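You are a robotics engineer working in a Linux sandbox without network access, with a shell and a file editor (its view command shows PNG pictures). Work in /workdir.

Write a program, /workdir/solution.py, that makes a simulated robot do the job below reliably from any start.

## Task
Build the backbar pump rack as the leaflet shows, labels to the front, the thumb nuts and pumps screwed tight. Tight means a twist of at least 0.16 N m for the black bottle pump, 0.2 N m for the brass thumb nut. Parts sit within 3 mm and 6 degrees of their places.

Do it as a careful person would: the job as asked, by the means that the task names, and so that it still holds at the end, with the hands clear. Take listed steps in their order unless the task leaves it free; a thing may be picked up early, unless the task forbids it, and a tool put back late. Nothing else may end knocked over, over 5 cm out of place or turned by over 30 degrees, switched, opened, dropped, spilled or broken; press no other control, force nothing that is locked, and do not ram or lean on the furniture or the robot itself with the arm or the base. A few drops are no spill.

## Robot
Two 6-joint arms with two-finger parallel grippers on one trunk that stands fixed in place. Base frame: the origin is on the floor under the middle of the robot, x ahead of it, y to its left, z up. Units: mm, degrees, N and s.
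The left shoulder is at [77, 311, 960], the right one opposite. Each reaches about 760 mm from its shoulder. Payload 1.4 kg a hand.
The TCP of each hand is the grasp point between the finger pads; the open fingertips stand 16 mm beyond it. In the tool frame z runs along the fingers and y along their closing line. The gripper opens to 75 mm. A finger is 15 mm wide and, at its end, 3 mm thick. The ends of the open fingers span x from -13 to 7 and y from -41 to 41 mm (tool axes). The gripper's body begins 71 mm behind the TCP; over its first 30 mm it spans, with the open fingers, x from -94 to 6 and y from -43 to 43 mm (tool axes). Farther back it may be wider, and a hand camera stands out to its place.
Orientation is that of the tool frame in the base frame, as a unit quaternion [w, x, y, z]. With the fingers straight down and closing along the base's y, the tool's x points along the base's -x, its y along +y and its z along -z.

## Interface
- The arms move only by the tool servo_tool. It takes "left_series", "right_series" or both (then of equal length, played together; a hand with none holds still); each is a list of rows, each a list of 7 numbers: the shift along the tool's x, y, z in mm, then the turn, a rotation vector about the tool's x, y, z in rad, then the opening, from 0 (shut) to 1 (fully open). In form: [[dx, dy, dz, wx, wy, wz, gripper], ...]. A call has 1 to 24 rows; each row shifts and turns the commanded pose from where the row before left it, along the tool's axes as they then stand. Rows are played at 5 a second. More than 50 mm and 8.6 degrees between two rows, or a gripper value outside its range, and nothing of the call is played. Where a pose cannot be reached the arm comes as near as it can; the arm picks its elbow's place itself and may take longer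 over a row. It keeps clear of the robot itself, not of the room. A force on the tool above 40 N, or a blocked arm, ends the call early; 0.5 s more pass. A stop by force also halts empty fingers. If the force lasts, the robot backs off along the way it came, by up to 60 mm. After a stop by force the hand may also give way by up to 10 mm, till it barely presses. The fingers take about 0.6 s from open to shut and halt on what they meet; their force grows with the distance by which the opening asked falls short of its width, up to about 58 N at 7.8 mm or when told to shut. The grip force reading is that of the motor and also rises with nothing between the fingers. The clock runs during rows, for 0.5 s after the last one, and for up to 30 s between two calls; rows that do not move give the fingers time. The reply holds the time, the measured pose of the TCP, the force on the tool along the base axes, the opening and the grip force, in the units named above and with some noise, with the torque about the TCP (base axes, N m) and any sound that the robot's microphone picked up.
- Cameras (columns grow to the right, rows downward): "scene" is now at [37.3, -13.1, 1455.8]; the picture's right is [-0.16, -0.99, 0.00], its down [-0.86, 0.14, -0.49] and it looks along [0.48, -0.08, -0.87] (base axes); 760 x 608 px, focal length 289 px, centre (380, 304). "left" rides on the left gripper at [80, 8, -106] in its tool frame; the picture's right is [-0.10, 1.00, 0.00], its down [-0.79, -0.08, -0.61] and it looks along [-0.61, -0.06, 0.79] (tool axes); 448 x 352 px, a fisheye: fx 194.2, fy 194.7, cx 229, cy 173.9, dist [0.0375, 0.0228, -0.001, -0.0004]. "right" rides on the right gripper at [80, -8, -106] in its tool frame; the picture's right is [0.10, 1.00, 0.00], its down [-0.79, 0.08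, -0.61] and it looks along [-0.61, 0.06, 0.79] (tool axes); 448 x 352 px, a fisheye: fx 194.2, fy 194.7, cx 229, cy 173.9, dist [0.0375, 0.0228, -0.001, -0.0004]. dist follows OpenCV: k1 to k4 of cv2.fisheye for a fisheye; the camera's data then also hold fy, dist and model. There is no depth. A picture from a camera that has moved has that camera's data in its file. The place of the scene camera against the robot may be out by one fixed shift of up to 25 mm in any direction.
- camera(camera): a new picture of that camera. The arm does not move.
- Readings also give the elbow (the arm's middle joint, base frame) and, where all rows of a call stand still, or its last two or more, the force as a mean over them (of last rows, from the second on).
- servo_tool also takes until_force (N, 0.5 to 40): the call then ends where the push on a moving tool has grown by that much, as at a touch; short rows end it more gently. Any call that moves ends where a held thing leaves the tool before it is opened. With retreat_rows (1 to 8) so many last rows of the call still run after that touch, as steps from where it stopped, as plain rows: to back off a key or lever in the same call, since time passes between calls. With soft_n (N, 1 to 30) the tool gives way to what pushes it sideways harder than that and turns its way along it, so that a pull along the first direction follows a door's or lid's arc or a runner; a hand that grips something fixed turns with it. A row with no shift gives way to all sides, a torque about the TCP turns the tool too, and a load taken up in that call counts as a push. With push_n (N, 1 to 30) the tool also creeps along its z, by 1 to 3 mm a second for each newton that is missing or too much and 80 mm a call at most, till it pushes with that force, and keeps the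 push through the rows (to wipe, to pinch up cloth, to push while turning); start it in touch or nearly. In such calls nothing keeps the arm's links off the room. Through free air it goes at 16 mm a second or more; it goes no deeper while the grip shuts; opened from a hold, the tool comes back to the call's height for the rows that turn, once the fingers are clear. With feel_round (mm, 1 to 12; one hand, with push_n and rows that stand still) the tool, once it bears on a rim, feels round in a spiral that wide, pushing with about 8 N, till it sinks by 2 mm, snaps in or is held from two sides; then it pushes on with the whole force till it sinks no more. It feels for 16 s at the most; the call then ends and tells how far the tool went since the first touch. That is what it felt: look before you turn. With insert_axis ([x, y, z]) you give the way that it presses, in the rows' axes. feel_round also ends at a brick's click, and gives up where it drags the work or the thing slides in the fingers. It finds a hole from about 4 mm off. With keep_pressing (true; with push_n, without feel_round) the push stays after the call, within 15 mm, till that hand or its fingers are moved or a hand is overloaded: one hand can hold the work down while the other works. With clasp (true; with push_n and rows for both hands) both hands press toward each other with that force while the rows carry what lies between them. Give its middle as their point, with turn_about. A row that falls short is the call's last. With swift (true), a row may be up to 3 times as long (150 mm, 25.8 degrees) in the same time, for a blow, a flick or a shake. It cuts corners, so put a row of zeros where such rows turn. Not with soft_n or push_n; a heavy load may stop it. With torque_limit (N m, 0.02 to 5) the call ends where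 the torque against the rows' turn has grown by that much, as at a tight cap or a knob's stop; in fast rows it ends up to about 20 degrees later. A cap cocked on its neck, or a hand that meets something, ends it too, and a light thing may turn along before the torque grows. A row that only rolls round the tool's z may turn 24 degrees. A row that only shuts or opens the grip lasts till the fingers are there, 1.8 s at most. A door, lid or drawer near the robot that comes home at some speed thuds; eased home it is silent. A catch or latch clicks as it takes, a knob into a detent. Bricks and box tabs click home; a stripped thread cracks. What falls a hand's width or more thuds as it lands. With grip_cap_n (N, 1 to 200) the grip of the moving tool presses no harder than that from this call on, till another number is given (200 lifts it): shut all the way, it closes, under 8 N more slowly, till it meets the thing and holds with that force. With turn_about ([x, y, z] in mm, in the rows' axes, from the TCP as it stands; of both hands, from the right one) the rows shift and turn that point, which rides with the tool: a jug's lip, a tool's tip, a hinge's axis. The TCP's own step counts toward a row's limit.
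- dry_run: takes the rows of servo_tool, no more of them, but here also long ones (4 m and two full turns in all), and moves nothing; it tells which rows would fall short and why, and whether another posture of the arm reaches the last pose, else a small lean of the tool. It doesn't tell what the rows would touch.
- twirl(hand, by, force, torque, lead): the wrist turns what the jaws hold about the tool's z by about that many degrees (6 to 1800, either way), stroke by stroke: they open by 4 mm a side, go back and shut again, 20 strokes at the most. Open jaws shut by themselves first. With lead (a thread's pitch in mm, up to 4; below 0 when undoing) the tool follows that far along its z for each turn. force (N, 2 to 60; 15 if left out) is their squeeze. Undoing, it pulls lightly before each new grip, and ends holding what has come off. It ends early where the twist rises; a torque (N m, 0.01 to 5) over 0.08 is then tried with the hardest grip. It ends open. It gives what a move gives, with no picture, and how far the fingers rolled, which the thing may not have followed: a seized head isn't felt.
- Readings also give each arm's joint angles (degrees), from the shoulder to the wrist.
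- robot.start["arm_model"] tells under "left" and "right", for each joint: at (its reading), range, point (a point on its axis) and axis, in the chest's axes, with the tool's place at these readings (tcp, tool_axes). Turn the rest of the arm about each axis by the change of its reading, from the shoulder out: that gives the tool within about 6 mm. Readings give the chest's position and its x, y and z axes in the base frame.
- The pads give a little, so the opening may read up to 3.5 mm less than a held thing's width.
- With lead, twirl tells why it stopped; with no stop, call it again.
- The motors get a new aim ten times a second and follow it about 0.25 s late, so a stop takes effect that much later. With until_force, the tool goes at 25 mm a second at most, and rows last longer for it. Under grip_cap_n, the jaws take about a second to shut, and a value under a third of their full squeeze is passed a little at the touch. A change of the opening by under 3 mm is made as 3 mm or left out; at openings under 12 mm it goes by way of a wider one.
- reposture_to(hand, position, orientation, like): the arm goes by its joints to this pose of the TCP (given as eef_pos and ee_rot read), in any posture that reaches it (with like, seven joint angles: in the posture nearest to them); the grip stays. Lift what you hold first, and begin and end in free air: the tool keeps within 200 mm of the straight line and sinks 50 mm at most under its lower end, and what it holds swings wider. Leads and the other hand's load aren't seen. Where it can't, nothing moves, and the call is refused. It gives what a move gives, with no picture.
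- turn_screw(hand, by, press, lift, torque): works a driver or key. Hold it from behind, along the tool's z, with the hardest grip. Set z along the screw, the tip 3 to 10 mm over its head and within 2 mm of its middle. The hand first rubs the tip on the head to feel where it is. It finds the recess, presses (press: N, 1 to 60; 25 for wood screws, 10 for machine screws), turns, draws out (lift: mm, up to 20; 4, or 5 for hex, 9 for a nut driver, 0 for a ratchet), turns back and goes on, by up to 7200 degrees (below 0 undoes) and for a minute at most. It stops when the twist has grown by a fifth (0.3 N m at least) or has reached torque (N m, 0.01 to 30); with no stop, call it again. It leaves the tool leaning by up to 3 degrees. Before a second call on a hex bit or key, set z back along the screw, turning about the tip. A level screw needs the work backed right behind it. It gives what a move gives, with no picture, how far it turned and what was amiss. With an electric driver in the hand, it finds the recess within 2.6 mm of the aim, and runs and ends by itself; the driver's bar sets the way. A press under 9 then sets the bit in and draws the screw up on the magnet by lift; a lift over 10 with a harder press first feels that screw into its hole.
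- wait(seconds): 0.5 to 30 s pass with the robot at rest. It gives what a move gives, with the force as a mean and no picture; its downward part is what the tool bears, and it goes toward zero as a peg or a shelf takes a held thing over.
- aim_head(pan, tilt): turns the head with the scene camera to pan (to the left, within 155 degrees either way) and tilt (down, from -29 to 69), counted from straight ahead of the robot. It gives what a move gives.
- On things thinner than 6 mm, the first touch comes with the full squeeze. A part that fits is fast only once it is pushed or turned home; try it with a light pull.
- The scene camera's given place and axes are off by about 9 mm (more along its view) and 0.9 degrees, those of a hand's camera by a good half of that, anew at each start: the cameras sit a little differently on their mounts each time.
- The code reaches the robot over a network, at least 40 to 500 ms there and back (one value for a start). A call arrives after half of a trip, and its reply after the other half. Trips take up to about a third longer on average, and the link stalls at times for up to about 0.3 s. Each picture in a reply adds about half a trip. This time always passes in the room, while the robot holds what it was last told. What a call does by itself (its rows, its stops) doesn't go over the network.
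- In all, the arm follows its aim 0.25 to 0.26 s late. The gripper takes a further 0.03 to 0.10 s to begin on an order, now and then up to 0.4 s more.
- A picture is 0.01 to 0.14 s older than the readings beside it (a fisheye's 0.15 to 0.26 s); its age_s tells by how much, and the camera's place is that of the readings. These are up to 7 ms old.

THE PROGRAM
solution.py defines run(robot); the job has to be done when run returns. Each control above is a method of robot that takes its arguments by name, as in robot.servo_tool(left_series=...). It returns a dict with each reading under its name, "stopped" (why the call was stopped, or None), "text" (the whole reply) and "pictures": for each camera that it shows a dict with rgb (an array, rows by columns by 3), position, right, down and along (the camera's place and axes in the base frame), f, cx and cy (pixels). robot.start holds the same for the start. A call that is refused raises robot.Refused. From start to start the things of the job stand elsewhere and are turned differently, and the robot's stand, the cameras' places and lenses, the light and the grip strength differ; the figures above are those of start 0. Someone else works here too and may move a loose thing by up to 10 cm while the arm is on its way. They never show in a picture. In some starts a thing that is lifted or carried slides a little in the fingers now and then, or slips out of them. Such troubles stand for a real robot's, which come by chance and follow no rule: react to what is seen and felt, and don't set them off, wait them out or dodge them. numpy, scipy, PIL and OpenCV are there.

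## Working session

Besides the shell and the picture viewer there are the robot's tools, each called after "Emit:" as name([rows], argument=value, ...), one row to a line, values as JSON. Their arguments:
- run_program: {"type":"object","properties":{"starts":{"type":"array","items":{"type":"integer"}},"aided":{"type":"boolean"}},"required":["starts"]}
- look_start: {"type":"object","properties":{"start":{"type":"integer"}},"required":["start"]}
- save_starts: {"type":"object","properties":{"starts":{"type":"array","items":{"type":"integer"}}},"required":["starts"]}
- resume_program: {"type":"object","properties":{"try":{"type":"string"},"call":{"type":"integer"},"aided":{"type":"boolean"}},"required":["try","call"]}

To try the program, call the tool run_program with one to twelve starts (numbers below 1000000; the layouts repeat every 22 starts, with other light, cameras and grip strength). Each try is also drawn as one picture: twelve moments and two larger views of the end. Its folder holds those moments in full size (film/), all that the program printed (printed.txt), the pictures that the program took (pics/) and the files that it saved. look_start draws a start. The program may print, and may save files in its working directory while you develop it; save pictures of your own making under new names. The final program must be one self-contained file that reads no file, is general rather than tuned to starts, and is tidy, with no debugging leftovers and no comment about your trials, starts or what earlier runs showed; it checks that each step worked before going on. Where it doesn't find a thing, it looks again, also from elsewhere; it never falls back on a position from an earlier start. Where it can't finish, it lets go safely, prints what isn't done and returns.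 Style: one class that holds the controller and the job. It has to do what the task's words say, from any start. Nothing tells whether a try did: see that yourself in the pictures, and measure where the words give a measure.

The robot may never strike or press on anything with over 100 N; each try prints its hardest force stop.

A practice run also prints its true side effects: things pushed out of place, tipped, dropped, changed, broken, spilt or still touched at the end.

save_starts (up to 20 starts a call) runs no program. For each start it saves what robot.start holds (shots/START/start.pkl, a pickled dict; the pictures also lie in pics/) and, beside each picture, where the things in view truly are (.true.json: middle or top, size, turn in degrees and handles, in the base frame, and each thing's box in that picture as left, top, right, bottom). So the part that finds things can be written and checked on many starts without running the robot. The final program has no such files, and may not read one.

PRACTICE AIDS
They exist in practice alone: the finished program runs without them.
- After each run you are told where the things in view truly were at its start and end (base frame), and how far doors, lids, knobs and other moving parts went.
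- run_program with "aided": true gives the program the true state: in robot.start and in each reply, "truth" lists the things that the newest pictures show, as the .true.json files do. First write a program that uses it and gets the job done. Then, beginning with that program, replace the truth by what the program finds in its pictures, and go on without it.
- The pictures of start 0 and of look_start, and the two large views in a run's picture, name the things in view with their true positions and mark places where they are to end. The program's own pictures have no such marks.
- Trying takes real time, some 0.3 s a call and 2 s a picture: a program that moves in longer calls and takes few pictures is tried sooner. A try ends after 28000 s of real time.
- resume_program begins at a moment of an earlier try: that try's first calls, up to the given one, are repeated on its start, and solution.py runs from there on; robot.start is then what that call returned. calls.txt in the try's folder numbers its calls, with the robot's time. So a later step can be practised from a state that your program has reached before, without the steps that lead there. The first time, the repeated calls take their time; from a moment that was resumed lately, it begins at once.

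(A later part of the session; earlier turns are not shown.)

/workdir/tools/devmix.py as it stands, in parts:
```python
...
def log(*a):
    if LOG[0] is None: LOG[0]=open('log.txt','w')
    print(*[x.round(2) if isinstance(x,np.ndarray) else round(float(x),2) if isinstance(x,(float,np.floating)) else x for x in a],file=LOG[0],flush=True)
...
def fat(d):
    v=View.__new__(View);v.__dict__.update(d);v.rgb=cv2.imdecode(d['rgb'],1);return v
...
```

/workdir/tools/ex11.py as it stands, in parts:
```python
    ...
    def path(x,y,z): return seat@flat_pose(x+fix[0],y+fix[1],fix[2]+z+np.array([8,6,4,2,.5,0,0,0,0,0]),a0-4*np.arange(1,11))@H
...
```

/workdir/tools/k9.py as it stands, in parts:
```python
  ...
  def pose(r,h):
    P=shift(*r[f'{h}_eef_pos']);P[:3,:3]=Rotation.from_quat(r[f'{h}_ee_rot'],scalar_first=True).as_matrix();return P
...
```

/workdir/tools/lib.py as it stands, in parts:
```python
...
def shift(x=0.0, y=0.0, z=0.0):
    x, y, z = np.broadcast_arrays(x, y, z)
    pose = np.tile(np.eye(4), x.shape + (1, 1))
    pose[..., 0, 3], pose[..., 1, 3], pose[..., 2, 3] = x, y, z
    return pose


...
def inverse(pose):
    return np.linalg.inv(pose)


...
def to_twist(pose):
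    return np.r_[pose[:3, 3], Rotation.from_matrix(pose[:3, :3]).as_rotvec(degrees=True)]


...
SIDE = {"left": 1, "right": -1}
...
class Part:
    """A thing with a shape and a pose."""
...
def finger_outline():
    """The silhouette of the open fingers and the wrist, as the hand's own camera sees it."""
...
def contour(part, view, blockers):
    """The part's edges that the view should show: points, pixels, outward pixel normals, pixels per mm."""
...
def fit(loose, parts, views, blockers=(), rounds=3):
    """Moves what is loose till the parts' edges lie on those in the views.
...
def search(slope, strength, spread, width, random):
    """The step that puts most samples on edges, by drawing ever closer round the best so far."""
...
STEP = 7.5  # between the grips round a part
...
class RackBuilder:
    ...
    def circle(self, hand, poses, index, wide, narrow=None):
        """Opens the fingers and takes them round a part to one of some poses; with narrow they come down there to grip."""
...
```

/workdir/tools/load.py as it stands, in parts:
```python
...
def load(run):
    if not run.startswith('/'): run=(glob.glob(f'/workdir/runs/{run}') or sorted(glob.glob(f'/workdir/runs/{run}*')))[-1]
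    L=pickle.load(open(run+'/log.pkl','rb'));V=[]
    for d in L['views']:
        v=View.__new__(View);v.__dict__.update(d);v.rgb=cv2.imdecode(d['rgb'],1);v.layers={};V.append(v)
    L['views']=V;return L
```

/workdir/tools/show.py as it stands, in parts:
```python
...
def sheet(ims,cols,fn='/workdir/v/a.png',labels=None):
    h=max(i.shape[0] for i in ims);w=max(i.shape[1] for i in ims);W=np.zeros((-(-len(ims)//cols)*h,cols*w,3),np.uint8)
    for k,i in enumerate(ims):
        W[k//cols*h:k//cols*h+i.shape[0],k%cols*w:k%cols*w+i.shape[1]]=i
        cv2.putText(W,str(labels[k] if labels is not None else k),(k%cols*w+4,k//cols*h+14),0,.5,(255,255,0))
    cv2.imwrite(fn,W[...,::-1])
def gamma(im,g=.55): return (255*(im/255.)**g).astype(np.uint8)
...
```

View /workdir/runs/036_start41/film.png

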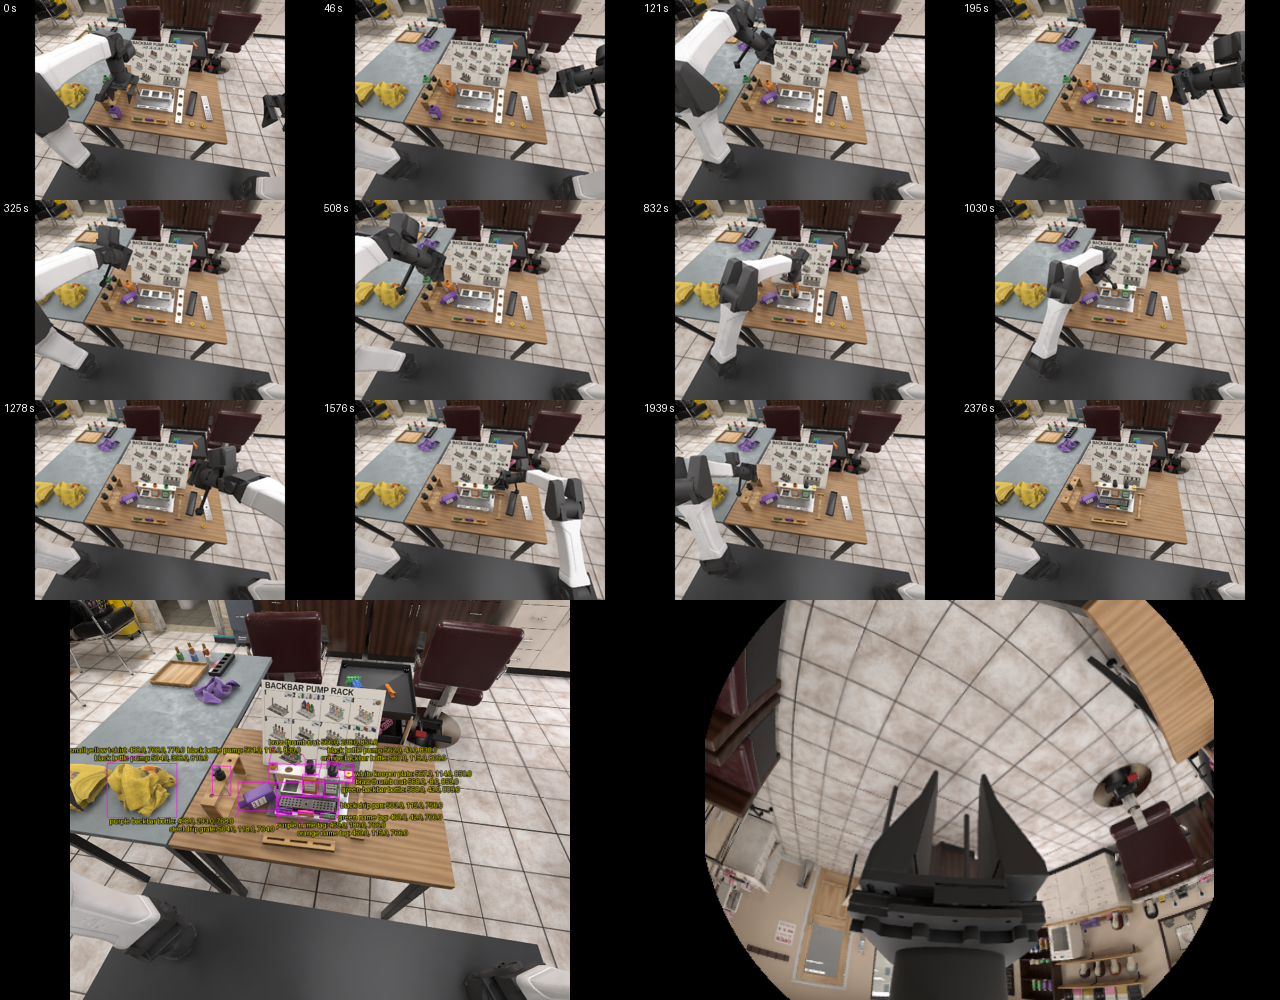

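```bash
cd /workdir/tools && cat o1.py load.py | head -70; cat > dr.py <<'EOF'
from o1 import *
import glob,os
for f in sorted(glob.glob('/workdir/runs/03[1-9]_*/log.pkl')+glob.glob('/workdir/runs/027_*/log.pkl')):
    L=pickle.load(open(f,'rb'));C=L['calls'];last=None;nlift=0
    D={d[0]:d for d in L.get('drives',[])}
    for c in C:
        if c[1]!='servo_tool':continue
        h='left' if 'left_series' in c[2] else 'right';r=c[3]
        if 'grip_cap_n' in c[2] and 'torque_limit' not in c[2]: last=(r['time_s'],np.array(r[h+'_eef_pos']))
        if r['stopped'] and 'left the tool' in r['stopped'] and 'torque_limit' not in c[2]:
            p=np.array(r[h+'_eef_pos']);print(f.split('/')[3],c[0],r['stopped'][:22],'of',len(c[2][h+'_series']),'dt %.1f'%(r['time_s']-last[0]),'moved',(p-last[1]).round(),'from',last[1].round())
EOF
python3 dr.py; cd ..; grep -h "in hand" runs/03[46]_start*/log.txt | python3 -c "
import sys,re
for l in sys.stdin:
    m=re.search(r'\[(.*?)\]',l);v=[float(x) for x in m.group(1).split()]
    if v[2]<-2.5: print(l[:120].strip())
" | awk '{k=$5 $6; if(k!=p) print; p=k}' | head -40
```

```text
from show import *
exec(open('devmix.py').read())
def dev(L,mark=None):
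    d=Dev.__new__(Dev);d.friction={h:Friction() for h in SIDE};d.setstate(L['marks'][mark][1] if mark else L['state']);return d
def over(v,parts,at,span=80,size=450,g=.7,draw=True):
    im,pj=pin(v,at,size=size,span=span);im=gamma(im,g)
    if draw:
      for p in parts:
        i,P,*_=contour(p,v,parts);dots(im,pj,P,(255,0,0),1.2)
    return im
import pickle,glob,sys
from lib import *
np.set_printoptions(precision=2,suppress=True,linewidth=170)
def load(run):
    if not run.startswith('/'): run=(glob.glob(f'/workdir/runs/{run}') or sorted(glob.glob(f'/workdir/runs/{run}*')))[-1]
    L=pickle.load(open(run+'/log.pkl','rb'));V=[]
    for d in L['views']:
        v=View.__new__(View);v.__dict__.update(d);v.rgb=cv2.imdecode(d['rgb'],1);v.layers={};V.append(v)
    L['views']=V;return L
034_start9 561 stopped in row 1 (righ of 24 dt 3.1 moved [ 1. -0. 28.] from [ 380. -391.  763.]
036_start23 841 stopped in row 5 (righ of 24 dt 4.9 moved [  5.  58. 114.] from [ 509. -418.  765.]
036_start32 58 stopped in row 7 (left of 24 dt 5.7 moved [-45.   7. 169.] from [748. 210. 857.]
036_start35 324 stopped in row 11 (rig of 24 dt 4.7 moved [73. 82. 88.] from [ 392. -271.  756.]
036_start41 58 stopped in row 17 (lef of 23 dt 6.8 moved [ 135. -118.  216.] from [368. 330. 865.]
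624 1022 in hand nut 1 0.47 17.85 [-0.1  -0.08 -2.69 -0.48 -6.62 -0.04] [1.88 0.44 0.35 1.39 1.77 1.99] 23.8
647 1083 in hand nut 2 0.31 12.85 [ 0.03 -0.1  -2.77 -0.04 -0.91 -0.  ] [0.4  0.35 0.31 0.58 1.62 0.6 ] 24.7
1093 2331 in hand pan 0.31 9.71 [ 0.03  0.06 -4.97 -0.23  4.4  -0.09] [0.4  0.31 0.63 0.54 1.21 0.49] 2.3
1098 2343 in hand pan 0.21 9.35 [ 0.1   0.05 -5.18 -0.24  3.19  0.08] [0.39 0.31 0.63 0.56 1.16 0.47] 2.1
408 864 in hand nut 2 0.53 26.73 [ 0.18 -0.18 -5.24  0.02  0.21 -0.  ] [0.4  0.27 0.25 0.57 1.22 0.6 ] 24.6
1179 2350 in hand pan 0.23 11.38 [ 0.02  0.05 -2.63 -0.16  3.11  0.29] [0.39 0.31 0.71 0.56 0.73 0.35] 2.3
560 1026 in hand nut 1 0.7 34.43 [ 0.16 -0.47 -3.4  -0.04 -1.63 -0.01] [0.39 0.24 0.29 0.58 1.18 0.6 ] 15.2
```

```bash
cd /workdir && cat > tools/pk.sh <<'EOF'
#!/bin/bash
# pk.sh RUN STEP : compact log of a screwing step
sed -n "/=== STEP $2 /,/^DONE\|^FAILED/p" /workdir/runs/$1/log.txt | grep -v "settle\|in hand\|ERR\|match rack\|bottle 1 " | sed -n '/twisted/,$p' | sed -e 's/  */ /g' | cut -c1-170
EOF
chmod +x tools/pk.sh; tools/pk.sh 036_start23 7 | (head -8; echo ...; tail -22)
```

```text
593 1153 twisted [-0.53 -1.61 -0.41]
594 1154 pulled 1.37 [0.0, -0.8, -7.5]
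594 1154 entered 3 [ 0.12 -3.75 -2.37]
597 1157 sweep right [19. 27.59 4.35 9. ] 97.5 45.0
602 1172 match pump 3 1 [0.6] 81.67 [ 0.31 -0.49 -0.1 0. 0. 1.01] [0.32 0.33 0.15]
604 1177 stroke 0 0 [-0.05 -0.49 -1.06] 1036.01 30.6 <511 -31 839 y-125 t0> <472 -35 801 y-90 t0>
605 1182 turned [ 0.22 1.07 -1.05 0.69 0.38 0.41] [0.09, -0.01, 0.07] [-8.4, -7.3, -0.2] 30.6
605 1182 stroke turned 134.89 False
...
```

```bash
cd /workdir && tools/pk.sh 036_start32 6 | grep -v "stroke turned" > /tmp/a; head -6 /tmp/a; echo ...; tail -24 /tmp/a;  tools/pk.sh 036_start35 6 | grep -v "stroke turned" > /tmp/a; head -6 /tmp/a; echo ...; tail -20 /tmp/a
```

```text
971 2220 twisted [ 0.72 -0.88 -0.23]
972 2222 pulled 0.84 [1.6, -1.1, -1.3]
972 2222 entered 0 [-1.13 -5.44 -0.93]
975 2226 sweep right [19. 47.63 7.09 11. ] 82.5 60.0
981 2245 match pump 3 1 [0.15] 16.88 [-0.1 0.09 0.64 -0. 0. 1.1 ] [0.41 0.39 0.2 ]
984 2253 stroke 0 0 [ 1.15 0.05 -1.9 ] 1035.0 30.5 <562 -154 840 y-130 t0> <523 -85 801 y-90 t0>
...
995 2289 stroke 3 0 [ 0.23 -0.18 0.29] 647.53 30.7 <564 -152 836 y-159 t0> <523 -85 801 y-90 t0>
996 2295 turned [ 0.37 1.24 -1.57 1.91 0.6 0.7 ] [-0.01, -0.11, 0.08] [-6.3, -7.4, -1.0] 30.7
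998 2300 stroke 4 6 [-0.33 -0.01 -1.91] 512.57 30.5 <571 -159 835 y66 t0> <523 -85 801 y-90 t0>
999 2303 turned [ 0.4 1.13 -1.35 1.89 0.75 0.87] [0.0, -0.07, 0.05] [-5.0, -5.5, 0.7] 30.5
1001 2309 stroke 5 0 [ 0.49 -0.6 -1.46] 422.7 30.5 <564 -163 834 y-23 t0> <523 -85 801 y-90 t0>
1002 2315 turned [ 0.25 0.55 -0.43 0.46 0.41 -0.06] [0.03, -0.09, 0.06] [-6.0, -6.1, -0.5] 30.5
1004 2318 match pump 3 1 [0.66] 75.59 [ 0.57 -0.44 0.18 0. 0. 2.13] [0.16 0.4 0.14]
1006 2323 stroke 6 0 [-0.3 0.67 -1.07] 289.54 30.7 <563 -152 833 y-158 t0> <523 -85 801 y-90 t0>
1007 2328 turned [ 0.33 0.97 -1.2 1.47 0.53 -0.06] [0.03, -0.11, 0.08] [-5.4, -6.3, 0.3] 30.7
1009 2330 match pump 3 1 [0.59] 61.81 [-0.16 0.73 -0.05 -0. -0. 1.4 ] [0.4 0.24 0.14]
1011 2335 stroke 7 6 [-0.08 -0.52 0.57] 155.59 30.5 <572 -160 832 y66 t0> <523 -85 801 y-90 t0>
1012 2339 turned [ 0.35 1.31 -1.78 1.9 0.59 0.96] [-0.04, -0.01, 0.1] [-5.8, -5.8, -0.1] 30.5
1014 2342 match pump 3 1 [0.61] 70.57 [-0.78 0.19 0.31 -0. -0. -0.18] [0.23 0.4 0.14]
1016 2347 stroke 8 0 [ 0.46 -0.04 1.42] 65.59 30.5 <565 -163 832 y-23 t1> <523 -85 801 y-90 t0>
1017 2351 turned [ 0.28 0.8 -0.74 0.86 0.57 1.2 ] [-0.04, -0.09, 0.24] [-3.0, -3.2, 1.0] 30.5
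1019 2353 match pump 3 1 [0.59] 67.38 [-0.06 -0.72 0.18 0. 0. 2.06] [0.38 0.27 0.15]
1021 2358 stroke 9 0 [-0.57 0.66 -0.09] -29.47 31.0 <562 -153 831 y-119 t1> <523 -85 801 y-90 t0>
 [call 1022 stopped: stopped in row 3 (right hand): the torque grew by the amount asked; the commanded pose is now the measured one ['stopped in row 3 (right hand): the t
1025 2364 match pump 3 1 [0.6] 67.27 [-0.39 -0.25 0.13 0. 0. -6.14] [0.37 0.27 0.14]
1028 2371 stroke 10 0 [-1.68 -0.82 -1.97] -39.48 30.7 <561 -154 831 y-129 t0> <523 -85 801 y-90 t0>
 [call 1029 stopped: stopped in row 3 (right hand): the torque grew by the amount asked; the commanded pose is now the measured one ['stopped in row 3 (right hand): the t
1032 2376 match pump 3 1 [0.63] 71.39 [-0.27 -0.41 0.08 0. 0. -1.18] [0.34 0.31 0.14]
MARK pump 3 tight call 1032
DONE 2379 pump 3 [ 0. -0. 0. 0. 0. -40.66] <562 -154 830 y-131 t0> <566 -158 809 y89 t0>
868 1540 twisted [ 0.17 -0.17 -3.14]
869 1541 pulled -0.03 [2.7, -2.1, -3.2]
869 1541 entered 0 [-1.35 -2.31 -4.42]
872 1545 sweep right [18. 39.39 7.92 9. ] 90.0 70.0
878 1562 match pump 1 1 [0.58] 68.67 [-0.07 -0.08 -0.08 0. -0. -0.64] [0.3 0.32 0.19]
880 1566 stroke 0 0 [-0.59 -0.73 -1.67] 1034.36 30.8 <564 -52 840 y-135 t0> <524 16 801 y-90 t0>
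...
897 1616 stroke 5 0 [-0.43 -0.21 -1.78] 423.4 30.6 <565 -62 834 y-25 t0> <524 16 801 y-90 t0>
898 1620 turned [ 0.22 0.99 -0.83 -0.06 0.25 0.52] [-0.08, -0.01, 0.09] [-4.6, -7.5, 1.1] 30.6
900 1622 match pump 1 1 [0.61] 72.43 [ 0.33 -0.25 -0.26 0. 0. 1.87] [0.2 0.38 0.19]
903 1628 stroke 6 0 [-2.45 -2.19 -0.53] 297.61 30.8 <563 -51 834 y-152 t1> <524 16 801 y-90 t0>
904 1633 turned [ 0.32 0.89 -1.12 1.09 0.18 0.37] [0.06, -0.07, 0.06] [-4.0, -8.1, 0.1] 30.8
906 1635 match pump 1 1 [0.53] 52.92 [-0.09 0.66 -0.38 -0. 0. -1.4 ] [0.44 0.16 0.18]
909 1641 stroke 7 3 [-0.99 -0.55 -0.35] 168.38 30.8 <573 -57 832 y81 t0> <524 15 801 y-90 t0>
910 1646 turned [ 0.4 1.06 -1.17 0.48 0.47 0.78] [-0.12, -0.07, 0.08] [0.1, -2.0, 0.0] 30.8
912 1648 match pump 1 1 [0.57] 67.75 [-0.61 -0.13 -0.37 -0. -0. -0.33] [0.21 0.38 0.19]
914 1652 stroke 8 0 [ 0.31 -0.07 -0.84] 62.92 30.4 <565 -62 832 y-24 t1> <524 15 801 y-90 t0>
915 1656 turned [ 0.28 1.04 -0.71 -0.07 0.77 1.25] [-0.04, -0.08, 0.26] [-2.7, -4.1, 0.5] 30.4
917 1658 match pump 1 1 [0.57] 66.45 [ 0.38 -0.53 -0.68 0. 0. 3.87] [0.36 0.27 0.19]
920 1664 stroke 9 0 [-1.83 0.54 -1.5 ] -30.27 30.8 <562 -54 831 y-120 t1> <524 15 801 y-90 t0>
 [call 921 stopped: stopped in row 3 (right hand): the torque grew by the amount asked; the commanded pose is now the measured one ['stopped in row 3 (right hand): the to
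924 1668 match pump 1 1 [0.61] 68.03 [ 0.44 -0.68 -0.55 0. 0. -2.13] [0.32 0.29 0.16]
926 1672 stroke 10 0 [ 1.56 -0.36 0.05] -40.55 30.4 <563 -53 831 y-131 t0> <524 15 801 y-90 t0>
 [call 927 stopped: stopped in row 2 (right hand): the torque grew by the amount asked; the commanded pose is now the measured one ['stopped in row 2 (right hand): the to
930 1676 match pump 1 1 [0.59] 66.67 [-0.07 0.16 -0.6 -0. -0. 3.23] [0.33 0.31 0.18]
MARK pump 1 tight call 930
DONE 1678 pump 1 [ 0. 0. 0. -0. 0. -37.32] <562 -53 831 y-127 t0> <567 -57 809 y-89 t0>
```

```bash
cd /workdir && cat > tools/pu.py <<'EOF'
import re,sys,glob
for f in sorted(glob.glob(f'/workdir/runs/{sys.argv[1]}_start*/log.txt')):
    t=open(f).read()
    for k in eval(sys.argv[2]):
        m=re.search(r'=== STEP %d .*?(?:\nDONE[^\n]*|\nFAILED[^\n]*|\Z)'%k,t,re.S)
        if not m: continue
        b=m.group(0);g=lambda p:re.findall(p,b)
        to=g(r'touched (\d+) \[.*?\] \S+ \[(.*?)\] \[(.*?)\]');tw=g(r'twisted \[(.*?)\]');pu=g(r'pulled (\S+)');s0=g(r'stroke 0 .*?<(.*?)>');dn=g(r'DONE.*?<(.*?)> <(.*?)>');er=g(r'ERR.*?\[(.*?)\] tilt (\S+) (\S+)')
        n=lambda s:' '.join('%.1f'%float(x) for x in s.split())
        if to and tw: print(f.split('/')[3][9:],k,g(r'plan \S+ \S+ (\w)')[-1],'t%s/%d'%(to[-1][0],len(tw)),'|',n(to[-1][1]),'tr',to[-1][2].split()[1],'| tw',n(tw[-1]),'pull',pu[-1] if pu else '','| tilt',er[-1][1:] if er else '','| s0',' '.join(s0[0].split()[2:]) if s0 else '','| end',*( [' '.join(x.split()[2:]) for x in dn[0]] if dn else []))
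EOF
python3 tools/pu.py 036 6,7,8
```

```text
22 6 l t0/1 | -1.4 0.5 -2.5 tr 0.87 | tw -0.3 0.0 -1.7 pull 0.49 | tilt ('1', '0.9') | s0 839 y-134 t1 | end 831 y-88 t0 809 y-89 t0
22 7 l t0/1 | 1.0 -1.9 -4.5 tr 0.13 | tw 1.0 -0.1 -0.2 pull 1.75 | tilt ('1', '0.4') | s0 839 y-133 t0 | end 831 y-85 t0 809 y-89 t0
22 8 l t1/1 | -0.1 -0.1 -1.6 tr 0.9 | tw 1.0 0.0 -3.5 pull 0.8 | tilt ('3', '2.4') | s0 839 y-131 t1 | end 831 y-92 t0 809 y92 t0
23 6 l t0/1 | -1.8 0.6 -4.2 tr 0.6 | tw 2.2 -0.3 -1.0 pull 1.76 | tilt ('2', '0.1') | s0 839 y-139 t1 | end 830 y-93 t0 809 y92 t0
23 7 l t3/1 | -1.8 -1.5 -3.3 tr 0.9 | tw -0.5 -1.6 -0.4 pull 1.37 | tilt ('4', '2.9') | s0 839 y-125 t0 | end 831 y-102 t0 809 y-88 t0
23 8 l t4/1 | -1.1 0.6 -2.7 tr 1.37 | tw 0.7 -2.2 -1.5 pull 0.45 | tilt ('7', '6.5') | s0 839 y-136 t1 | end 831 y-92 t0 809 y-89 t0
27 6 l t5/1 | -0.9 -0.7 -3.4 tr 0.37 | tw 1.6 0.0 0.3 pull 0.06 | tilt ('0', '0.4') | s0 839 y-136 t1 | end 830 y-94 t0 809 y-89 t0
27 7 l t0/1 | -0.8 0.4 -2.9 tr 0.89 | tw 1.4 1.2 -0.9 pull 2.0 | tilt ('2', '2.0') | s0 839 y-131 t1 | end 830 y-87 t0 809 y90 t0
27 8 l t0/1 | -1.3 0.2 -4.8 tr 1.01 | tw 1.3 1.4 0.1 pull 1.35 | tilt ('1', '1.8') | s0 839 y-134 t1 | end 830 y-88 t0 809 y91 t0
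29 6 l t0/1 | -2.1 0.4 -1.3 tr 1.44 | tw 0.3 -0.5 -4.2 pull 1.27 | tilt ('3', '0.8') | s0 839 y-134 t0 | end 830 y-96 t0 809 y-91 t0
29 7 l t0/1 | 0.5 -0.6 -4.7 tr 1.13 | tw 0.4 -2.5 -0.2 pull 1.59 | tilt ('1', '1.2') | s0 839 y-137 t0 | end 830 y-91 t0 809 y-88 t0
29 8 l t0/1 | -0.9 0.5 -4.7 tr 0.97 | tw 1.0 -0.2 -0.6 pull 2.63 | tilt ('1', '0.5') | s0 839 y-134 t0 | end 830 y-89 t0 809 y-88 t0
32 6 l t0/1 | -3.9 -3.1 -1.5 tr 1.58 | tw 0.7 -0.9 -0.2 pull 0.84 | tilt ('3', '2.2') | s0 840 y-130 t0 | end 830 y-131 t0 809 y89 t0
32 7 l t0/1 | -2.8 0.3 -4.0 tr 1.46 | tw -0.4 -0.8 -1.5 pull 0.81 | tilt ('3', '1.9') | s0 839 y-135 t0 | end
34 6 l t0/1 | 0.2 0.2 -2.1 tr 0.81 | tw -0.6 -0.1 -2.6 pull 0.93 | tilt ('1', '0.8') | s0 839 y-134 t0 | end 830 y-91 t0 809 y90 t0
34 7 l t0/1 | 0.0 -1.7 -3.4 tr 1.04 | tw 0.5 -0.9 -1.8 pull 2.13 | tilt ('0', '0.6') | s0 839 y-136 t1 | end 831 y-89 t0 809 y-89 t0
34 8 l t0/1 | -0.6 -0.3 -5.6 tr 0.61 | tw 1.8 1.4 -0.2 pull 1.47 | tilt ('1', '0.8') | s0 839 y-133 t1 | end 830 y-87 t0 809 y91 t0
35 6 l t0/1 | -2.8 -1.1 -1.3 tr 0.8 | tw 0.2 -0.2 -3.1 pull -0.03 | tilt ('3', '0.8') | s0 840 y-135 t0 | end 831 y-127 t0 809 y-89 t0
35 7 l t0/1 | -1.8 0.2 -4.7 tr 1.06 | tw 0.7 1.0 -0.0 pull 1.11 | tilt ('2', '0.5') | s0 839 y-136 t0 | end 831 y-86 t0 809 y-89 t0
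35 8 l t0/1 | -0.3 -0.5 -3.1 tr 0.97 | tw 2.2 0.4 -1.1 pull 2.01 | tilt ('1', '0.2') | s0 839 y-134 t0 | end 831 y-87 t0 809 y91 t0
37 6 l t0/1 | -1.1 -0.1 -4.3 tr 0.67 | tw -0.1 -1.5 -1.6 pull 2.89 | tilt ('1', '1.3') | s0 839 y-134 t0 | end 831 y-85 t0 809 y-89 t0
37 7 l t0/1 | -0.9 0.3 -3.7 tr 0.71 | tw 0.8 -0.1 -1.8 pull 3.08 | tilt ('1', '0.8') | s0 839 y-137 t1 | end 830 y-90 t0 809 y91 t0
37 8 l t0/1 | -0.3 -0.1 -4.2 tr 0.89 | tw 1.1 0.4 -0.7 pull 1.9 | tilt ('0', '0.9') | s0 839 y-134 t0 | end 831 y-88 t0 809 y-89 t0
39 6 l t0/1 | -1.2 0.3 -5.4 tr 0.7 | tw 0.1 -0.3 -1.6 pull 2.3 | tilt ('3', '1.3') | s0 839 y-136 t1 | end 831 y-90 t0 809 y-90 t0
39 7 l t0/1 | -0.8 0.7 -4.8 tr 1.12 | tw 0.5 0.1 -0.7 pull 2.81 | tilt ('2', '0.6') | s0 839 y-134 t1 | end 831 y-87 t0 809 y91 t0
39 8 l t0/1 | -1.8 0.7 -3.6 tr 0.94 | tw -0.5 -1.3 -0.4 pull 1.26 | tilt ('3', '3.1') | s0 839 y-135 t1 | end 831 y-90 t0 809 y-89 t0
40 6 r t0/1 | -2.2 0.7 -4.8 tr 0.69 | tw 0.4 3.1 -0.6 pull 1.87 | tilt ('3', '0.8') | s0 839 y-177 t1 | end 831 y-130 t0 809 y-134 t0
40 7 r t0/1 | -1.4 -0.3 -4.4 tr 0.66 | tw 0.0 1.9 -0.9 pull 2.99 | tilt ('0', '0.6') | s0 839 y-179 t1 | end 831 y-133 t0 809 y-134 t0
40 8 r t0/1 | -0.5 -0.3 -4.8 tr 0.64 | tw 0.7 0.7 -0.7 pull 2.57 | tilt ('0', '0.3') | s0 839 y180 t0 | end 830 y-135 t0 809 y-134 t0
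41 6 l t0/1 | -2.7 -2.5 -4.1 tr 1.58 | tw 0.0 -0.7 -0.5 pull 1.9 | tilt ('2', '0.7') | s0 839 y-135 t1 | end 830 y-90 t0 809 y-88 t0
41 7 l t0/1 | -1.4 0.3 -3.3 tr 1.01 | tw 1.1 1.8 -1.3 pull 2.76 | tilt ('1', '0.4') | s0 839 y-133 t1 | end 830 y-88 t0 809 y-88 t0
```

```bash
cd /workdir/tools && cat > m1.py <<'EOF'
from o1 import *
L=load('036_start25');V=[v for v in L['views'] if v.hand=='right'];print(len(V))
S=pickle.load(open('/workdir/shots/0/start.pkl','rb'))
m0=L['state'][0]['mount']['right'];print(to_twist(m0),to_twist(L['state'][0]['mount']['left']))
steady=copy.copy(V[0]);steady.rgb=np.percentile([v.rgb for v in V],60,axis=0).astype(np.uint8);steady.pose,steady.mount=m0,None
fingers = Part("fingers", finger_outline(), np.eye(4));ims=[]
def draw():
    im=cv2.resize(gamma(steady.rgb,.7),None,fx=2,fy=2,interpolation=cv2.INTER_CUBIC)
    for q in contour(fingers,steady,[fingers])[2]: cv2.circle(im,tuple(((q*2+.5)*16).round().astype(int).tolist()),20,(255,0,0),-1,cv2.LINE_AA,4)
    ims.append(im[250:,150:750])
draw()
print(fit([([steady], shift(*steady.pose[:3, 3]), [5, 4, 5, 0.4, 0.4, 0.4])], [fingers], [steady]),to_twist(inverse(m0)@steady.pose),steady.pose[:3,3]-m0[:3,3]);draw()
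sheet(ims,2)
EOF
rm -f ../v/a.png; python3 m1.py
```

```text
9
[  79.81   -7.86 -105.87  -30.58  -27.63   81.06] [  81.89    8.65 -105.67  -28.39  -31.27   91.64]
(array([0.47]), array([33.6]), array([0.55, 0.84, 1.  , 0.21, 0.32, 0.34])) [ 5.62  2.79  0.77 -0.07  0.13  0.14] [-2.11  5.86 -1.1 ]
```

View /workdir/v/a.png

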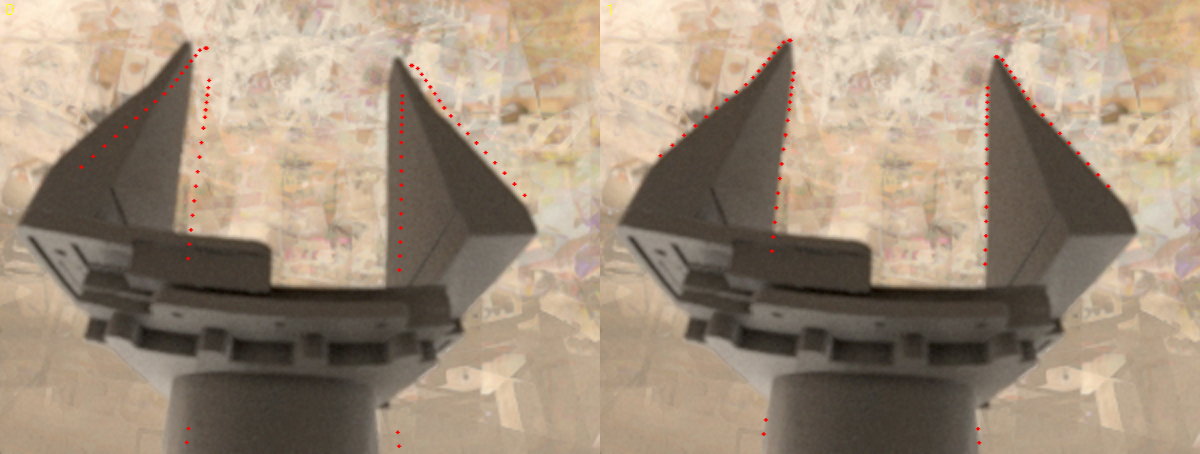

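```bash
cd /workdir/tools && cat > m2.py <<'EOF'
from o1 import *
import os
for f in sorted(glob.glob('/workdir/runs/03[46]_start*')):
    P=pickle.load(open(f+'/log.pkl','rb'));out=[]
    for h in SIDE:
        V=[fat(v) for v in P['views'][:18] if v['hand']==h]
        m0=shift(80,8*SIDE[h],-106);r,dn,al=[-.1*SIDE[h],1,0],[-.79,-.08*SIDE[h],-.61],[-.61,-.06*SIDE[h],.79];u,_,w=np.linalg.svd(np.array([r,dn,al]).T)
        import json
        j=json.load(open(f+f'/pics/000_{h}.json')) if os.path.exists(f+f'/pics/000_{h}.json') else None
        m0[:3,:3]=V[0].mount[:3,:3]
        steady=copy.copy(V[0]);steady.rgb=np.percentile([v.rgb for v in V],60,axis=0).astype(np.uint8);steady.pose,steady.mount=m0,None
        fingers = Part("fingers", finger_outline(), np.eye(4))
        a=fit([([steady], shift(*steady.pose[:3, 3]), [5, 4, 5, 0.4, 0.4, 0.4])], [fingers], [steady])[0][0];p1=steady.pose
        b=fit([([steady], shift(*steady.pose[:3, 3]), [2, 2, 2, 0.4, 0.4, 0.4])], [fingers], [steady])[0][0]
        out.append('%.2f %.2f %s %s'%(a,b,(p1[:3,3]-m0[:3,3]).round(1),(steady.pose[:3,3]-p1[:3,3]).round(1)))
    print(f[14:],*out)
EOF
python3 m2.py
```

```text
034_start0 0.88 0.88 [-3.6  2.9 -0. ] [ 0.1 -0.   0.1] 0.88 0.88 [-3.4  0.3 -1.5] [-0.   0.1 -0. ]
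034_start1 0.88 0.88 [-5.2 -3.9 -0.2] [ 0. -0.  0.] 0.91 0.91 [-4.1  0.   1.6] [-0.1  0.1 -0. ]
034_start10 0.78 0.78 [-1.8 -3.1  2.2] [-0. -0.  0.] 0.76 0.76 [ 1.8  3.  -6.9] [-0.1  0.2 -0.3]
034_start12 0.86 0.86 [-10.   -0.9   6. ] [-0.  -0.   0.1] 0.84 0.84 [-2.6 -3.4  0.1] [-0.  -0.1  0. ]
034_start13 0.90 0.89 [ 8.  -0.4 -0.8] [ 0.  -0.2 -0.1] 0.84 0.84 [ 4.5 -2.   0.4] [0.2 0.1 0.1]
034_start16 0.92 0.92 [-6.  -1.   7.2] [-0.  -0.1  0.1] 0.91 0.91 [-0.7  3.7 -2.1] [0.1 0.1 0. ]
034_start18 0.91 0.92 [-1.3 -2.6 -0.8] [ 0.1 -0.1  0.1] 0.94 0.93 [ 7.7  1.6 -3.5] [ 0.1 -0.  -0.1]
034_start2 0.81 0.82 [ 1.5 -5.2 -2.3] [ 0.1 -0.1 -0.1] 0.78 0.77 [-2.4 -0.7  3.6] [-0.1 -0.  -0.1]
034_start21 0.89 0.89 [0.4 1.2 1.1] [0.  0.  0.1] 0.94 0.94 [3.7 0.2 1.4] [0.2 0.1 0.1]
034_start4 0.91 0.91 [-3.7 -0.4  2.5] [-0.  -0.   0.1] 0.92 0.92 [ 3.   1.  -0.4] [0.  0.1 0. ]
034_start7 0.84 0.85 [-3.8  1.6 -3.5] [ 0.  0. -0.] 0.90 0.90 [-2.4  0.  -7.9] [ 0.   0.1 -0.1]
034_start9 0.90 0.90 [-3.6  1.   4.9] [0.  0.  0.1] 0.91 0.90 [ 2.3  2.7 -3.9] [-0.  -0.2 -0.1]
036_start22 0.81 0.82 [-11.8  -0.2   8.6] [-0.  -0.1  0.1] 0.94 0.94 [-5.   1.2  4.1] [-0.  -0.1  0.1]
036_start23 0.92 0.92 [ 1.5 -1.7 -0.6] [-0.  -0.1 -0.1] 0.91 0.91 [ 4.3 -1.7 -6.9] [-0.   0.  -0.2]
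036_start25 0.89 0.89 [1.8 0.6 0.2] [-0.1 -0.  -0.1] 0.47 0.47 [-2.3  6.  -1. ] [0.  0.2 0. ]
036_start27 0.85 0.85 [-1.2 -0.3 11. ] [ 0.1 -0.1  0.3] 0.95 0.95 [-3.7 -2.7  3. ] [0.  0.  0.1]
036_start29 0.80 0.80 [-3.1  2.6 -1.5] [ 0.  -0.1 -0. ] 0.87 0.87 [ 1.2  5.6 -4.5] [ 0.   0.2 -0.1]
036_start32 0.80 0.80 [ 0.8 -0.4 -4.5] [ 0.  -0.1 -0.1] 0.80 0.80 [-6.6  2.8 -2.3] [0.  0.1 0. ]
036_start34 0.82 0.82 [-2.3 -1.8 -0.8] [ 0.  -0.2 -0. ] 0.81 0.81 [ 1.7  0.8 -0.6] [-0.1  0.1 -0.1]
036_start35 0.90 0.89 [-3.7 -2.2 -1.7] [ 0.1 -0.   0. ] 0.90 0.90 [-6.5  2.7  4.6] [-0.   0.1  0.1]
036_start37 0.90 0.90 [-2.7 -1.  -6. ] [ 0.2 -0.2 -0. ] 0.73 0.74 [ 8.5 -2.9 -5.5] [ 0.2  0.1 -0.1]
036_start39 0.93 0.93 [-1.6  5.  -1.6] [ 0.1 -0.   0.1] 0.93 0.93 [-0.9  1.6 -0.8] [-0.1 -0.1 -0. ]
036_start40 0.90 0.89 [ 4.5  3.4 -1.9] [ 0.1 -0.  -0.1] 0.94 0.94 [-4.9  2.9  5.7] [0.  0.1 0.1]
036_start41 0.88 0.89 [-1.7 -2.4 -3.5] [-0.  -0.2 -0.1] 0.91 0.91 [ 2.4  3.9 -4. ] [ 0.1  0.2 -0. ]
```

```bash
cd /workdir/tools && cat > m3.py <<'EOF'
from o1 import *
import os
for f in sorted(glob.glob('/workdir/runs/03[46]_start*')):
    P=pickle.load(open(f+'/log.pkl','rb'));out=[]
    for h in SIDE:
        V=[fat(v) for v in P['views'][:18] if v['hand']==h]
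        im=np.median([v.rgb for v in V],axis=0);w=im[325:345,200:260].reshape(-1,3).mean(0)
        al=np.array([v.rgb[60:200,100:350] for v in V]).reshape(-1,3);hi=al[al.min(1)>np.percentile(al.min(1),97)].mean(0);m=al.mean(0)
        l=lambda c:'(%5.2f %5.2f %3d)'%(np.log((c[0]+6)/(c[1]+6)),np.log((c[2]+6)/(c[1]+6)),c[1])
        out.append('wrist '+l(w)+' hi '+l(hi)+' mean '+l(m))
    print(f[14:].ljust(12),*out)
EOF
python3 m3.py
```

```text
034_start0   wrist ( 0.02 -0.04  35) hi (-0.01  0.01 229) mean ( 0.07 -0.09 133) wrist ( 0.03 -0.03  38) hi (-0.00 -0.00 251) mean ( 0.09 -0.10 151)
034_start1   wrist ( 0.02 -0.06  37) hi ( 0.01 -0.02 238) mean ( 0.07 -0.09 146) wrist ( 0.03 -0.06  35) hi (-0.00 -0.02 234) mean ( 0.06 -0.08 139)
034_start10  wrist ( 0.07 -0.11  36) hi ( 0.02 -0.03 247) mean ( 0.11 -0.15 144) wrist ( 0.07 -0.12  35) hi ( 0.01 -0.03 241) mean ( 0.10 -0.14 147)
034_start12  wrist ( 0.00 -0.05  38) hi (-0.00 -0.00 254) mean ( 0.04 -0.09 157) wrist ( 0.04 -0.04  50) hi ( 0.00 -0.02 253) mean ( 0.09 -0.12 157)
034_start13  wrist ( 0.04 -0.09  33) hi ( 0.02 -0.03 236) mean ( 0.09 -0.12 145) wrist ( 0.06 -0.08  39) hi ( 0.00 -0.00 254) mean ( 0.10 -0.11 169)
034_start16  wrist ( 0.03 -0.02  36) hi ( 0.01 -0.01 246) mean ( 0.08 -0.08 144) wrist ( 0.05 -0.04  38) hi ( 0.00 -0.01 253) mean ( 0.10 -0.10 147)
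034_start18  wrist (-0.01 -0.06  28) hi (-0.00 -0.03 232) mean ( 0.05 -0.10 120) wrist ( 0.00 -0.06  35) hi (-0.00 -0.01 249) mean ( 0.04 -0.10 148)
034_start2   wrist ( 0.12 -0.10  37) hi ( 0.06 -0.04 227) mean ( 0.15 -0.15 125) wrist ( 0.10 -0.09  29) hi ( 0.02 -0.03 243) mean ( 0.13 -0.14 139)
034_start21  wrist ( 0.02 -0.04  39) hi ( 0.01 -0.02 244) mean ( 0.07 -0.10 146) wrist (-0.01 -0.00  37) hi (-0.02  0.00 250) mean ( 0.04 -0.06 154)
034_start4   wrist ( 0.01 -0.06  37) hi (-0.00 -0.01 253) mean ( 0.05 -0.11 155) wrist ( 0.03 -0.06  33) hi ( 0.01 -0.01 240) mean ( 0.06 -0.09 151)
034_start7   wrist ( 0.04 -0.09  41) hi ( 0.01 -0.02 248) mean ( 0.08 -0.13 142) wrist (-0.02 -0.05  37) hi (-0.02 -0.01 253) mean ( 0.03 -0.09 148)
034_start9   wrist (-0.01  0.02  33) hi (-0.01  0.02 236) mean ( 0.04 -0.05 135) wrist ( 0.03 -0.02  37) hi ( 0.00  0.00 249) mean ( 0.06 -0.07 151)
036_start22  wrist ( 0.03 -0.08  37) hi ( 0.00 -0.02 253) mean ( 0.09 -0.15 147) wrist ( 0.04 -0.09  23) hi ( 0.02 -0.02 215) mean ( 0.08 -0.13 124)
036_start23  wrist (-0.04 -0.02  32) hi (-0.03  0.01 241) mean ( 0.02 -0.07 135) wrist (-0.01 -0.04  37) hi (-0.02 -0.01 244) mean ( 0.05 -0.08 134)
036_start25  wrist ( 0.01 -0.08  32) hi ( 0.00 -0.03 246) mean ( 0.06 -0.13 135) wrist ( 0.13 -0.17  34) hi ( 0.01 -0.07 251) mean ( 0.16 -0.20 146)
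036_start27  wrist ( 0.06 -0.06  32) hi ( 0.02 -0.04 249) mean ( 0.11 -0.13 150) wrist ( 0.04 -0.04  32) hi ( 0.00 -0.02 247) mean ( 0.09 -0.10 141)
036_start29  wrist ( 0.10 -0.13  30) hi ( 0.05 -0.06 218) mean ( 0.13 -0.16 123) wrist ( 0.04 -0.08  36) hi ( 0.00 -0.02 249) mean ( 0.09 -0.13 143)
036_start32  wrist ( 0.05 -0.11  38) hi ( 0.00 -0.02 253) mean ( 0.09 -0.15 144) wrist ( 0.05 -0.11  32) hi ( 0.00 -0.02 246) mean ( 0.08 -0.14 138)
036_start34  wrist ( 0.04 -0.13  34) hi ( 0.01 -0.04 247) mean ( 0.07 -0.16 141) wrist ( 0.04 -0.11  33) hi ( 0.00 -0.02 248) mean ( 0.09 -0.15 140)
036_start35  wrist (-0.00 -0.07  37) hi (-0.03 -0.01 241) mean ( 0.04 -0.10 140) wrist ( 0.01 -0.05  34) hi (-0.01 -0.00 252) mean ( 0.05 -0.08 155)
036_start37  wrist ( 0.02 -0.07  36) hi (-0.00 -0.01 251) mean ( 0.05 -0.09 146) wrist ( 0.07 -0.09  38) hi ( 0.00 -0.00 254) mean ( 0.12 -0.13 154)
036_start39  wrist (-0.05  0.01  42) hi (-0.05  0.01 248) mean ( 0.01 -0.05 147) wrist ( 0.01  0.00  35) hi (-0.00  0.00 252) mean ( 0.06 -0.05 152)
036_start40  wrist ( 0.02 -0.06  28) hi ( 0.01 -0.02 235) mean ( 0.07 -0.10 123) wrist ( 0.04 -0.06  25) hi ( 0.01 -0.02 220) mean ( 0.07 -0.10 124)
036_start41  wrist ( 0.07 -0.06  36) hi ( 0.02 -0.01 240) mean ( 0.11 -0.10 132) wrist ( 0.00 -0.01  33) hi (-0.02 -0.00 241) mean ( 0.06 -0.08 135)
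```

```bash
cd /workdir && f(){ sed -n "/=== STEP $2 /,/^DONE\|^FAILED/p" runs/036_start$1/log.txt | grep -v "settle\|ERR\|MARK" | sed -e 's/  */ /g' | cut -c1-${3:-150}; }; f 37 11 | grep "plan\|TROUBLE\|match purple tag\|found" | head -30; echo; f 39 10 | grep "plan\|TROUBLE\|match grate\|found" | head; echo;  f 41 5 | grep "plan\|TROUBLE\|match nut 2\|found" | head; echo; f 32 5 | grep "plan\|TROUBLE\|match nut 1\|found\|closed\|neared" | head -40
```

```text
698 1628 plan purple tag left [ 1.15 7.19 31.95 33.45] 5.43 15.0 50.0
702 1642 match purple tag 1 [0.7] 30.91 [-0.54 0.14 -0.04 -0. 0. -0.17] [0.48 0.46 0.73]
702 1642 match purple tag 1 [0.7] 30.91 [-0. 0. -0.01 -0. 0. -0.03] [0.39 0.43 0.49]
704 1646 match purple tag 1 [0.82] 35.92 [-0.15 -0.6 -0.07 -0. 0. -0.12] [0.32 0.45 0.48]
704 1646 match purple tag 2 [0.75] 66.15 [ 0.15 0.28 -0.12 -0. 0. 0.08] [0.35 0.37 0.44]
707 1654 match purple tag 1 [0.3] 13.06 [-0.02 -0.57 0.17 0. 0. 0.59] [0.57 1.86 0.41]
707 1654 TROUBLE the purple tag is not where it was
748 1739 match purple tag 18 [0.55] 241.42 [-0.32 0.22 0.08 0.02 -0. 0.04] [0.25 0.41 0.45]
748 1739 plan purple tag left [ 0.42 6.45 31.73 33.23] 5.24 15.0 50.0
750 1748 match purple tag 1 [0.75] 33.09 [ 0.92 0.59 -0.03 -0. 0. 0.05] [0.49 0.42 0.73]
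750 1748 match purple tag 1 [0.75] 33.03 [ 0.02 0. -0.02 -0. 0. -0.01] [0.4 0.39 0.49]
752 1752 match purple tag 1 [0.83] 36.39 [-0.83 -1.06 -0.09 0. 0. 0.18] [0.32 0.43 0.48]
752 1752 match purple tag 2 [0.77] 68.2 [ 0.47 0.58 -0.19 -0. 0. 0.11] [0.35 0.36 0.45]
755 1760 match purple tag 1 [0.19] 7.36 [-0.2 0.24 -0.11 -0. -0. -0.92] [0.72 1.92 0.44]
755 1760 TROUBLE the purple tag is not where it was
796 1847 match purple tag 18 [0.56] 243.69 [-0.36 -0.35 0.06 0.01 -0.01 -0.11] [0.24 0.4 0.45]
796 1847 plan purple tag left [ 0.26 6.25 31.73 33.23] 5.46 15.0 50.0
798 1856 match purple tag 1 [0.72] 31.8 [ 0.52 0.61 -0.02 -0. 0. -0.3 ] [0.49 0.44 0.73]
798 1856 match purple tag 1 [0.72] 31.81 [ 0.01 0.01 -0.01 -0. 0. -0.05] [0.4 0.41 0.49]
800 1860 match purple tag 1 [0.79] 34.88 [ 0.52 -0.86 -0.03 0. 0. 0.34] [0.32 0.44 0.48]
800 1860 match purple tag 2 [0.77] 68.06 [-0.08 0.19 -0.15 0. -0. 0.13] [0.35 0.36 0.44]
803 1868 match purple tag 1 [0.19] 7.47 [-0.58 -0.43 0.16 0. 0. 0.55] [0.58 1.93 0.45]
803 1868 TROUBLE the purple tag is not where it was
844 1952 match purple tag 18 [0.6] 248.91 [-0.74 0.73 0.34 0. -0. -0.73] [0.25 0.45 0.47]
844 1952 plan purple tag left [ 0.39 8.02 47.8 47.8 ] -85.14 35.0 5.0
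846 1961 match purple tag 1 [0.67] 29.66 [ 1.4 -0.15 -0. 0. 0. 0.26] [0.38 0.61 0.74]
846 1961 match purple tag 1 [0.67] 29.65 [ 0.02 -0.03 -0.01 0. -0. 0.04] [0.32 0.54 0.49]
848 1964 match purple tag 1 [0.67] 24.96 [-0.27 -0.41 -0.06 0. -0. 0.48] [0.38 0.4 0.49]
848 1964 match purple tag 2 [0.68] 55.23 [ 0.2 0.06 -0.12 0. 0. -0.13] [0.37 0.41 0.48]
850 1968 match purple tag 1 [0.62] 25.29 [-0.43 0.87 -0.01 -0. 0. -0. ] [0.39 0.41 0.48]

943 2053 plan grate right [ 7.26 9.41 67.9 67.92] -74.72 45.0 12.4
945 2059 match grate 1 [0.11] 9.98 [-3.05 -0.94 0.13 0. 0. -0.5 ] [1.08 1.6 0.73]
945 2059 TROUBLE the grate is not where it was
985 2140 match grate 18 [0.28] 295.97 [-2.68 2.65 -0.78 0.03 0.01 0.31] [0.53 0.59 0.45]
985 2140 found grate 0.21 [ 84.03 -413.31 -0.53 0. 0. 75.73]
985 2140 plan grate right [ 7.25 9.61 63.17 64.65] -66.77 50.0 12.4
987 2149 match grate 1 [0.83] 71.08 [ 0.15 -1.26 0.2 -0.01 -0. -0.27] [0.62 0.56 0.62]
987 2149 match grate 1 [0.83] 71.08 [ 0.05 0. 0.06 -0.01 -0. -0. ] [0.48 0.46 0.44]
989 2153 match grate 1 [0.88] 74.04 [-0.31 0.67 0.19 0. -0. 0.1 ] [0.16 0.28 0.35]
989 2153 match grate 2 [0.85] 145.0 [ 0.14 -0.16 -0. -0.01 0. -0. ] [0.29 0.33 0.33]

609 1200 plan nut 2 right [ 5.23 7.57 59.36 64.53] -29.97 50.0 25.5
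612 1210 match nut 2 1 [0.79] 43.36 [-0.78 -1.48 -0.05 -0. 0. 0. ] [0.73 0.42 0.73]
612 1210 match nut 2 1 [0.79] 43.45 [-0.03 -0.04 0. -0. 0. 0. ] [0.56 0.39 0.48]
614 1212 match nut 2 1 [0.73] 40.18 [ 1.63 1.36 0.11 -0. 0. -0. ] [0.43 0.26 0.48]
614 1212 match nut 2 2 [0.74] 81.52 [-0.38 -0.33 -0.09 0. -0. 0. ] [0.49 0.33 0.47]
616 1217 match nut 2 1 [0.66] 36.36 [ 0.36 -0.23 0.05 0. 0. -0. ] [0.25 0.43 0.48]
616 1217 match nut 2 3 [0.7] 116.19 [-0.19 0.13 -0.05 0. -0. -0. ] [0.29 0.26 0.34]
619 1222 match nut 2 1 [0.24] 13.37 [0.83 0.95 0.19 0. 0. 0. ] [1.32 0.79 0.36]
619 1222 TROUBLE the nut 2 is not where it was
661 1299 match nut 2 18 [0.44] 194.54 [-0.62 0.38 -0.19 0. 0.01 -0. ] [0.36 0.33 0.5 ]

650 1472 TROUBLE no grip takes the nut 1 to its place
696 1587 match nut 1 18 [0.51] 175.97 [-0.77 -0.14 0.34 0.01 0. 0. ] [0.42 0.51 0.56]
696 1587 plan nut 1 right [ 7.88 9. 78.38 78.38] -105.03 25.0 25.5
698 1621 match nut 1 1 [0.96] 42.2 [-0.11 -0.48 0.01 -0. -0. 0. ] [0.33 0.5 0.74]
698 1621 match nut 1 1 [0.96] 42.2 [-0. -0.01 -0. -0. -0. 0. ] [0.32 0.43 0.49]
701 1626 match nut 1 1 [0.96] 42.1 [-0.23 0.76 0.23 0. -0. 0. ] [0.21 0.19 0.49]
701 1626 match nut 1 2 [0.96] 84.39 [ 0.12 -0.14 0.33 0. -0. 0. ] [0.28 0.29 0.47]
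720 1665 neared 16.1
721 1666 closed 0.0 0.0
721 1666 TROUBLE the fingers missed the nut 1
767 1757 match nut 1 18 [0.17] 64.06 [0.64 0.89 0.04 0. 0. 0. ] [0.71 0.82 0.66]
767 1757 found nut 1 0.35 [-155.28 -322.35 -1.6 0. -0. 157.48]
767 1757 plan nut 1 right [ 4.28 7.69 52.51 59.19] -52.52 25.0 25.5
769 1771 match nut 1 1 [0.89] 48.79 [-0.03 0.19 0.01 0. 0. -0. ] [0.68 0.35 0.73]
769 1771 match nut 1 1 [0.89] 48.79 [ 0. 0. 0.01 0. 0. -0. ] [0.52 0.34 0.48]
771 1775 match nut 1 1 [0.78] 42.09 [0.2 0.34 0.1 0. 0. 0. ] [0.33 0.3 0.48]
771 1775 match nut 1 2 [0.83] 90.42 [-0.16 -0.15 0.1 0. 0. -0. ] [0.4 0.32 0.45]
773 1780 match nut 1 1 [0.66] 34.21 [ 0.4 -1.46 0.15 0. 0. 0. ] [0.26 0.42 0.49]
773 1780 match nut 1 3 [0.77] 124.45 [-0.37 0.95 0.37 -0. -0. -0. ] [0.27 0.25 0.34]
776 1786 match nut 1 1 [0.68] 37.36 [-0.03 -0.26 0.1 -0. -0. 0. ] [0.53 0.34 0.45]
776 1786 match nut 1 3 [0.7] 112.1 [-0.02 0.15 0.23 -0. -0. 0. ] [0.26 0.23 0.3 ]
778 1791 neared 0.81
779 1792 closed 24.0 49.6
```

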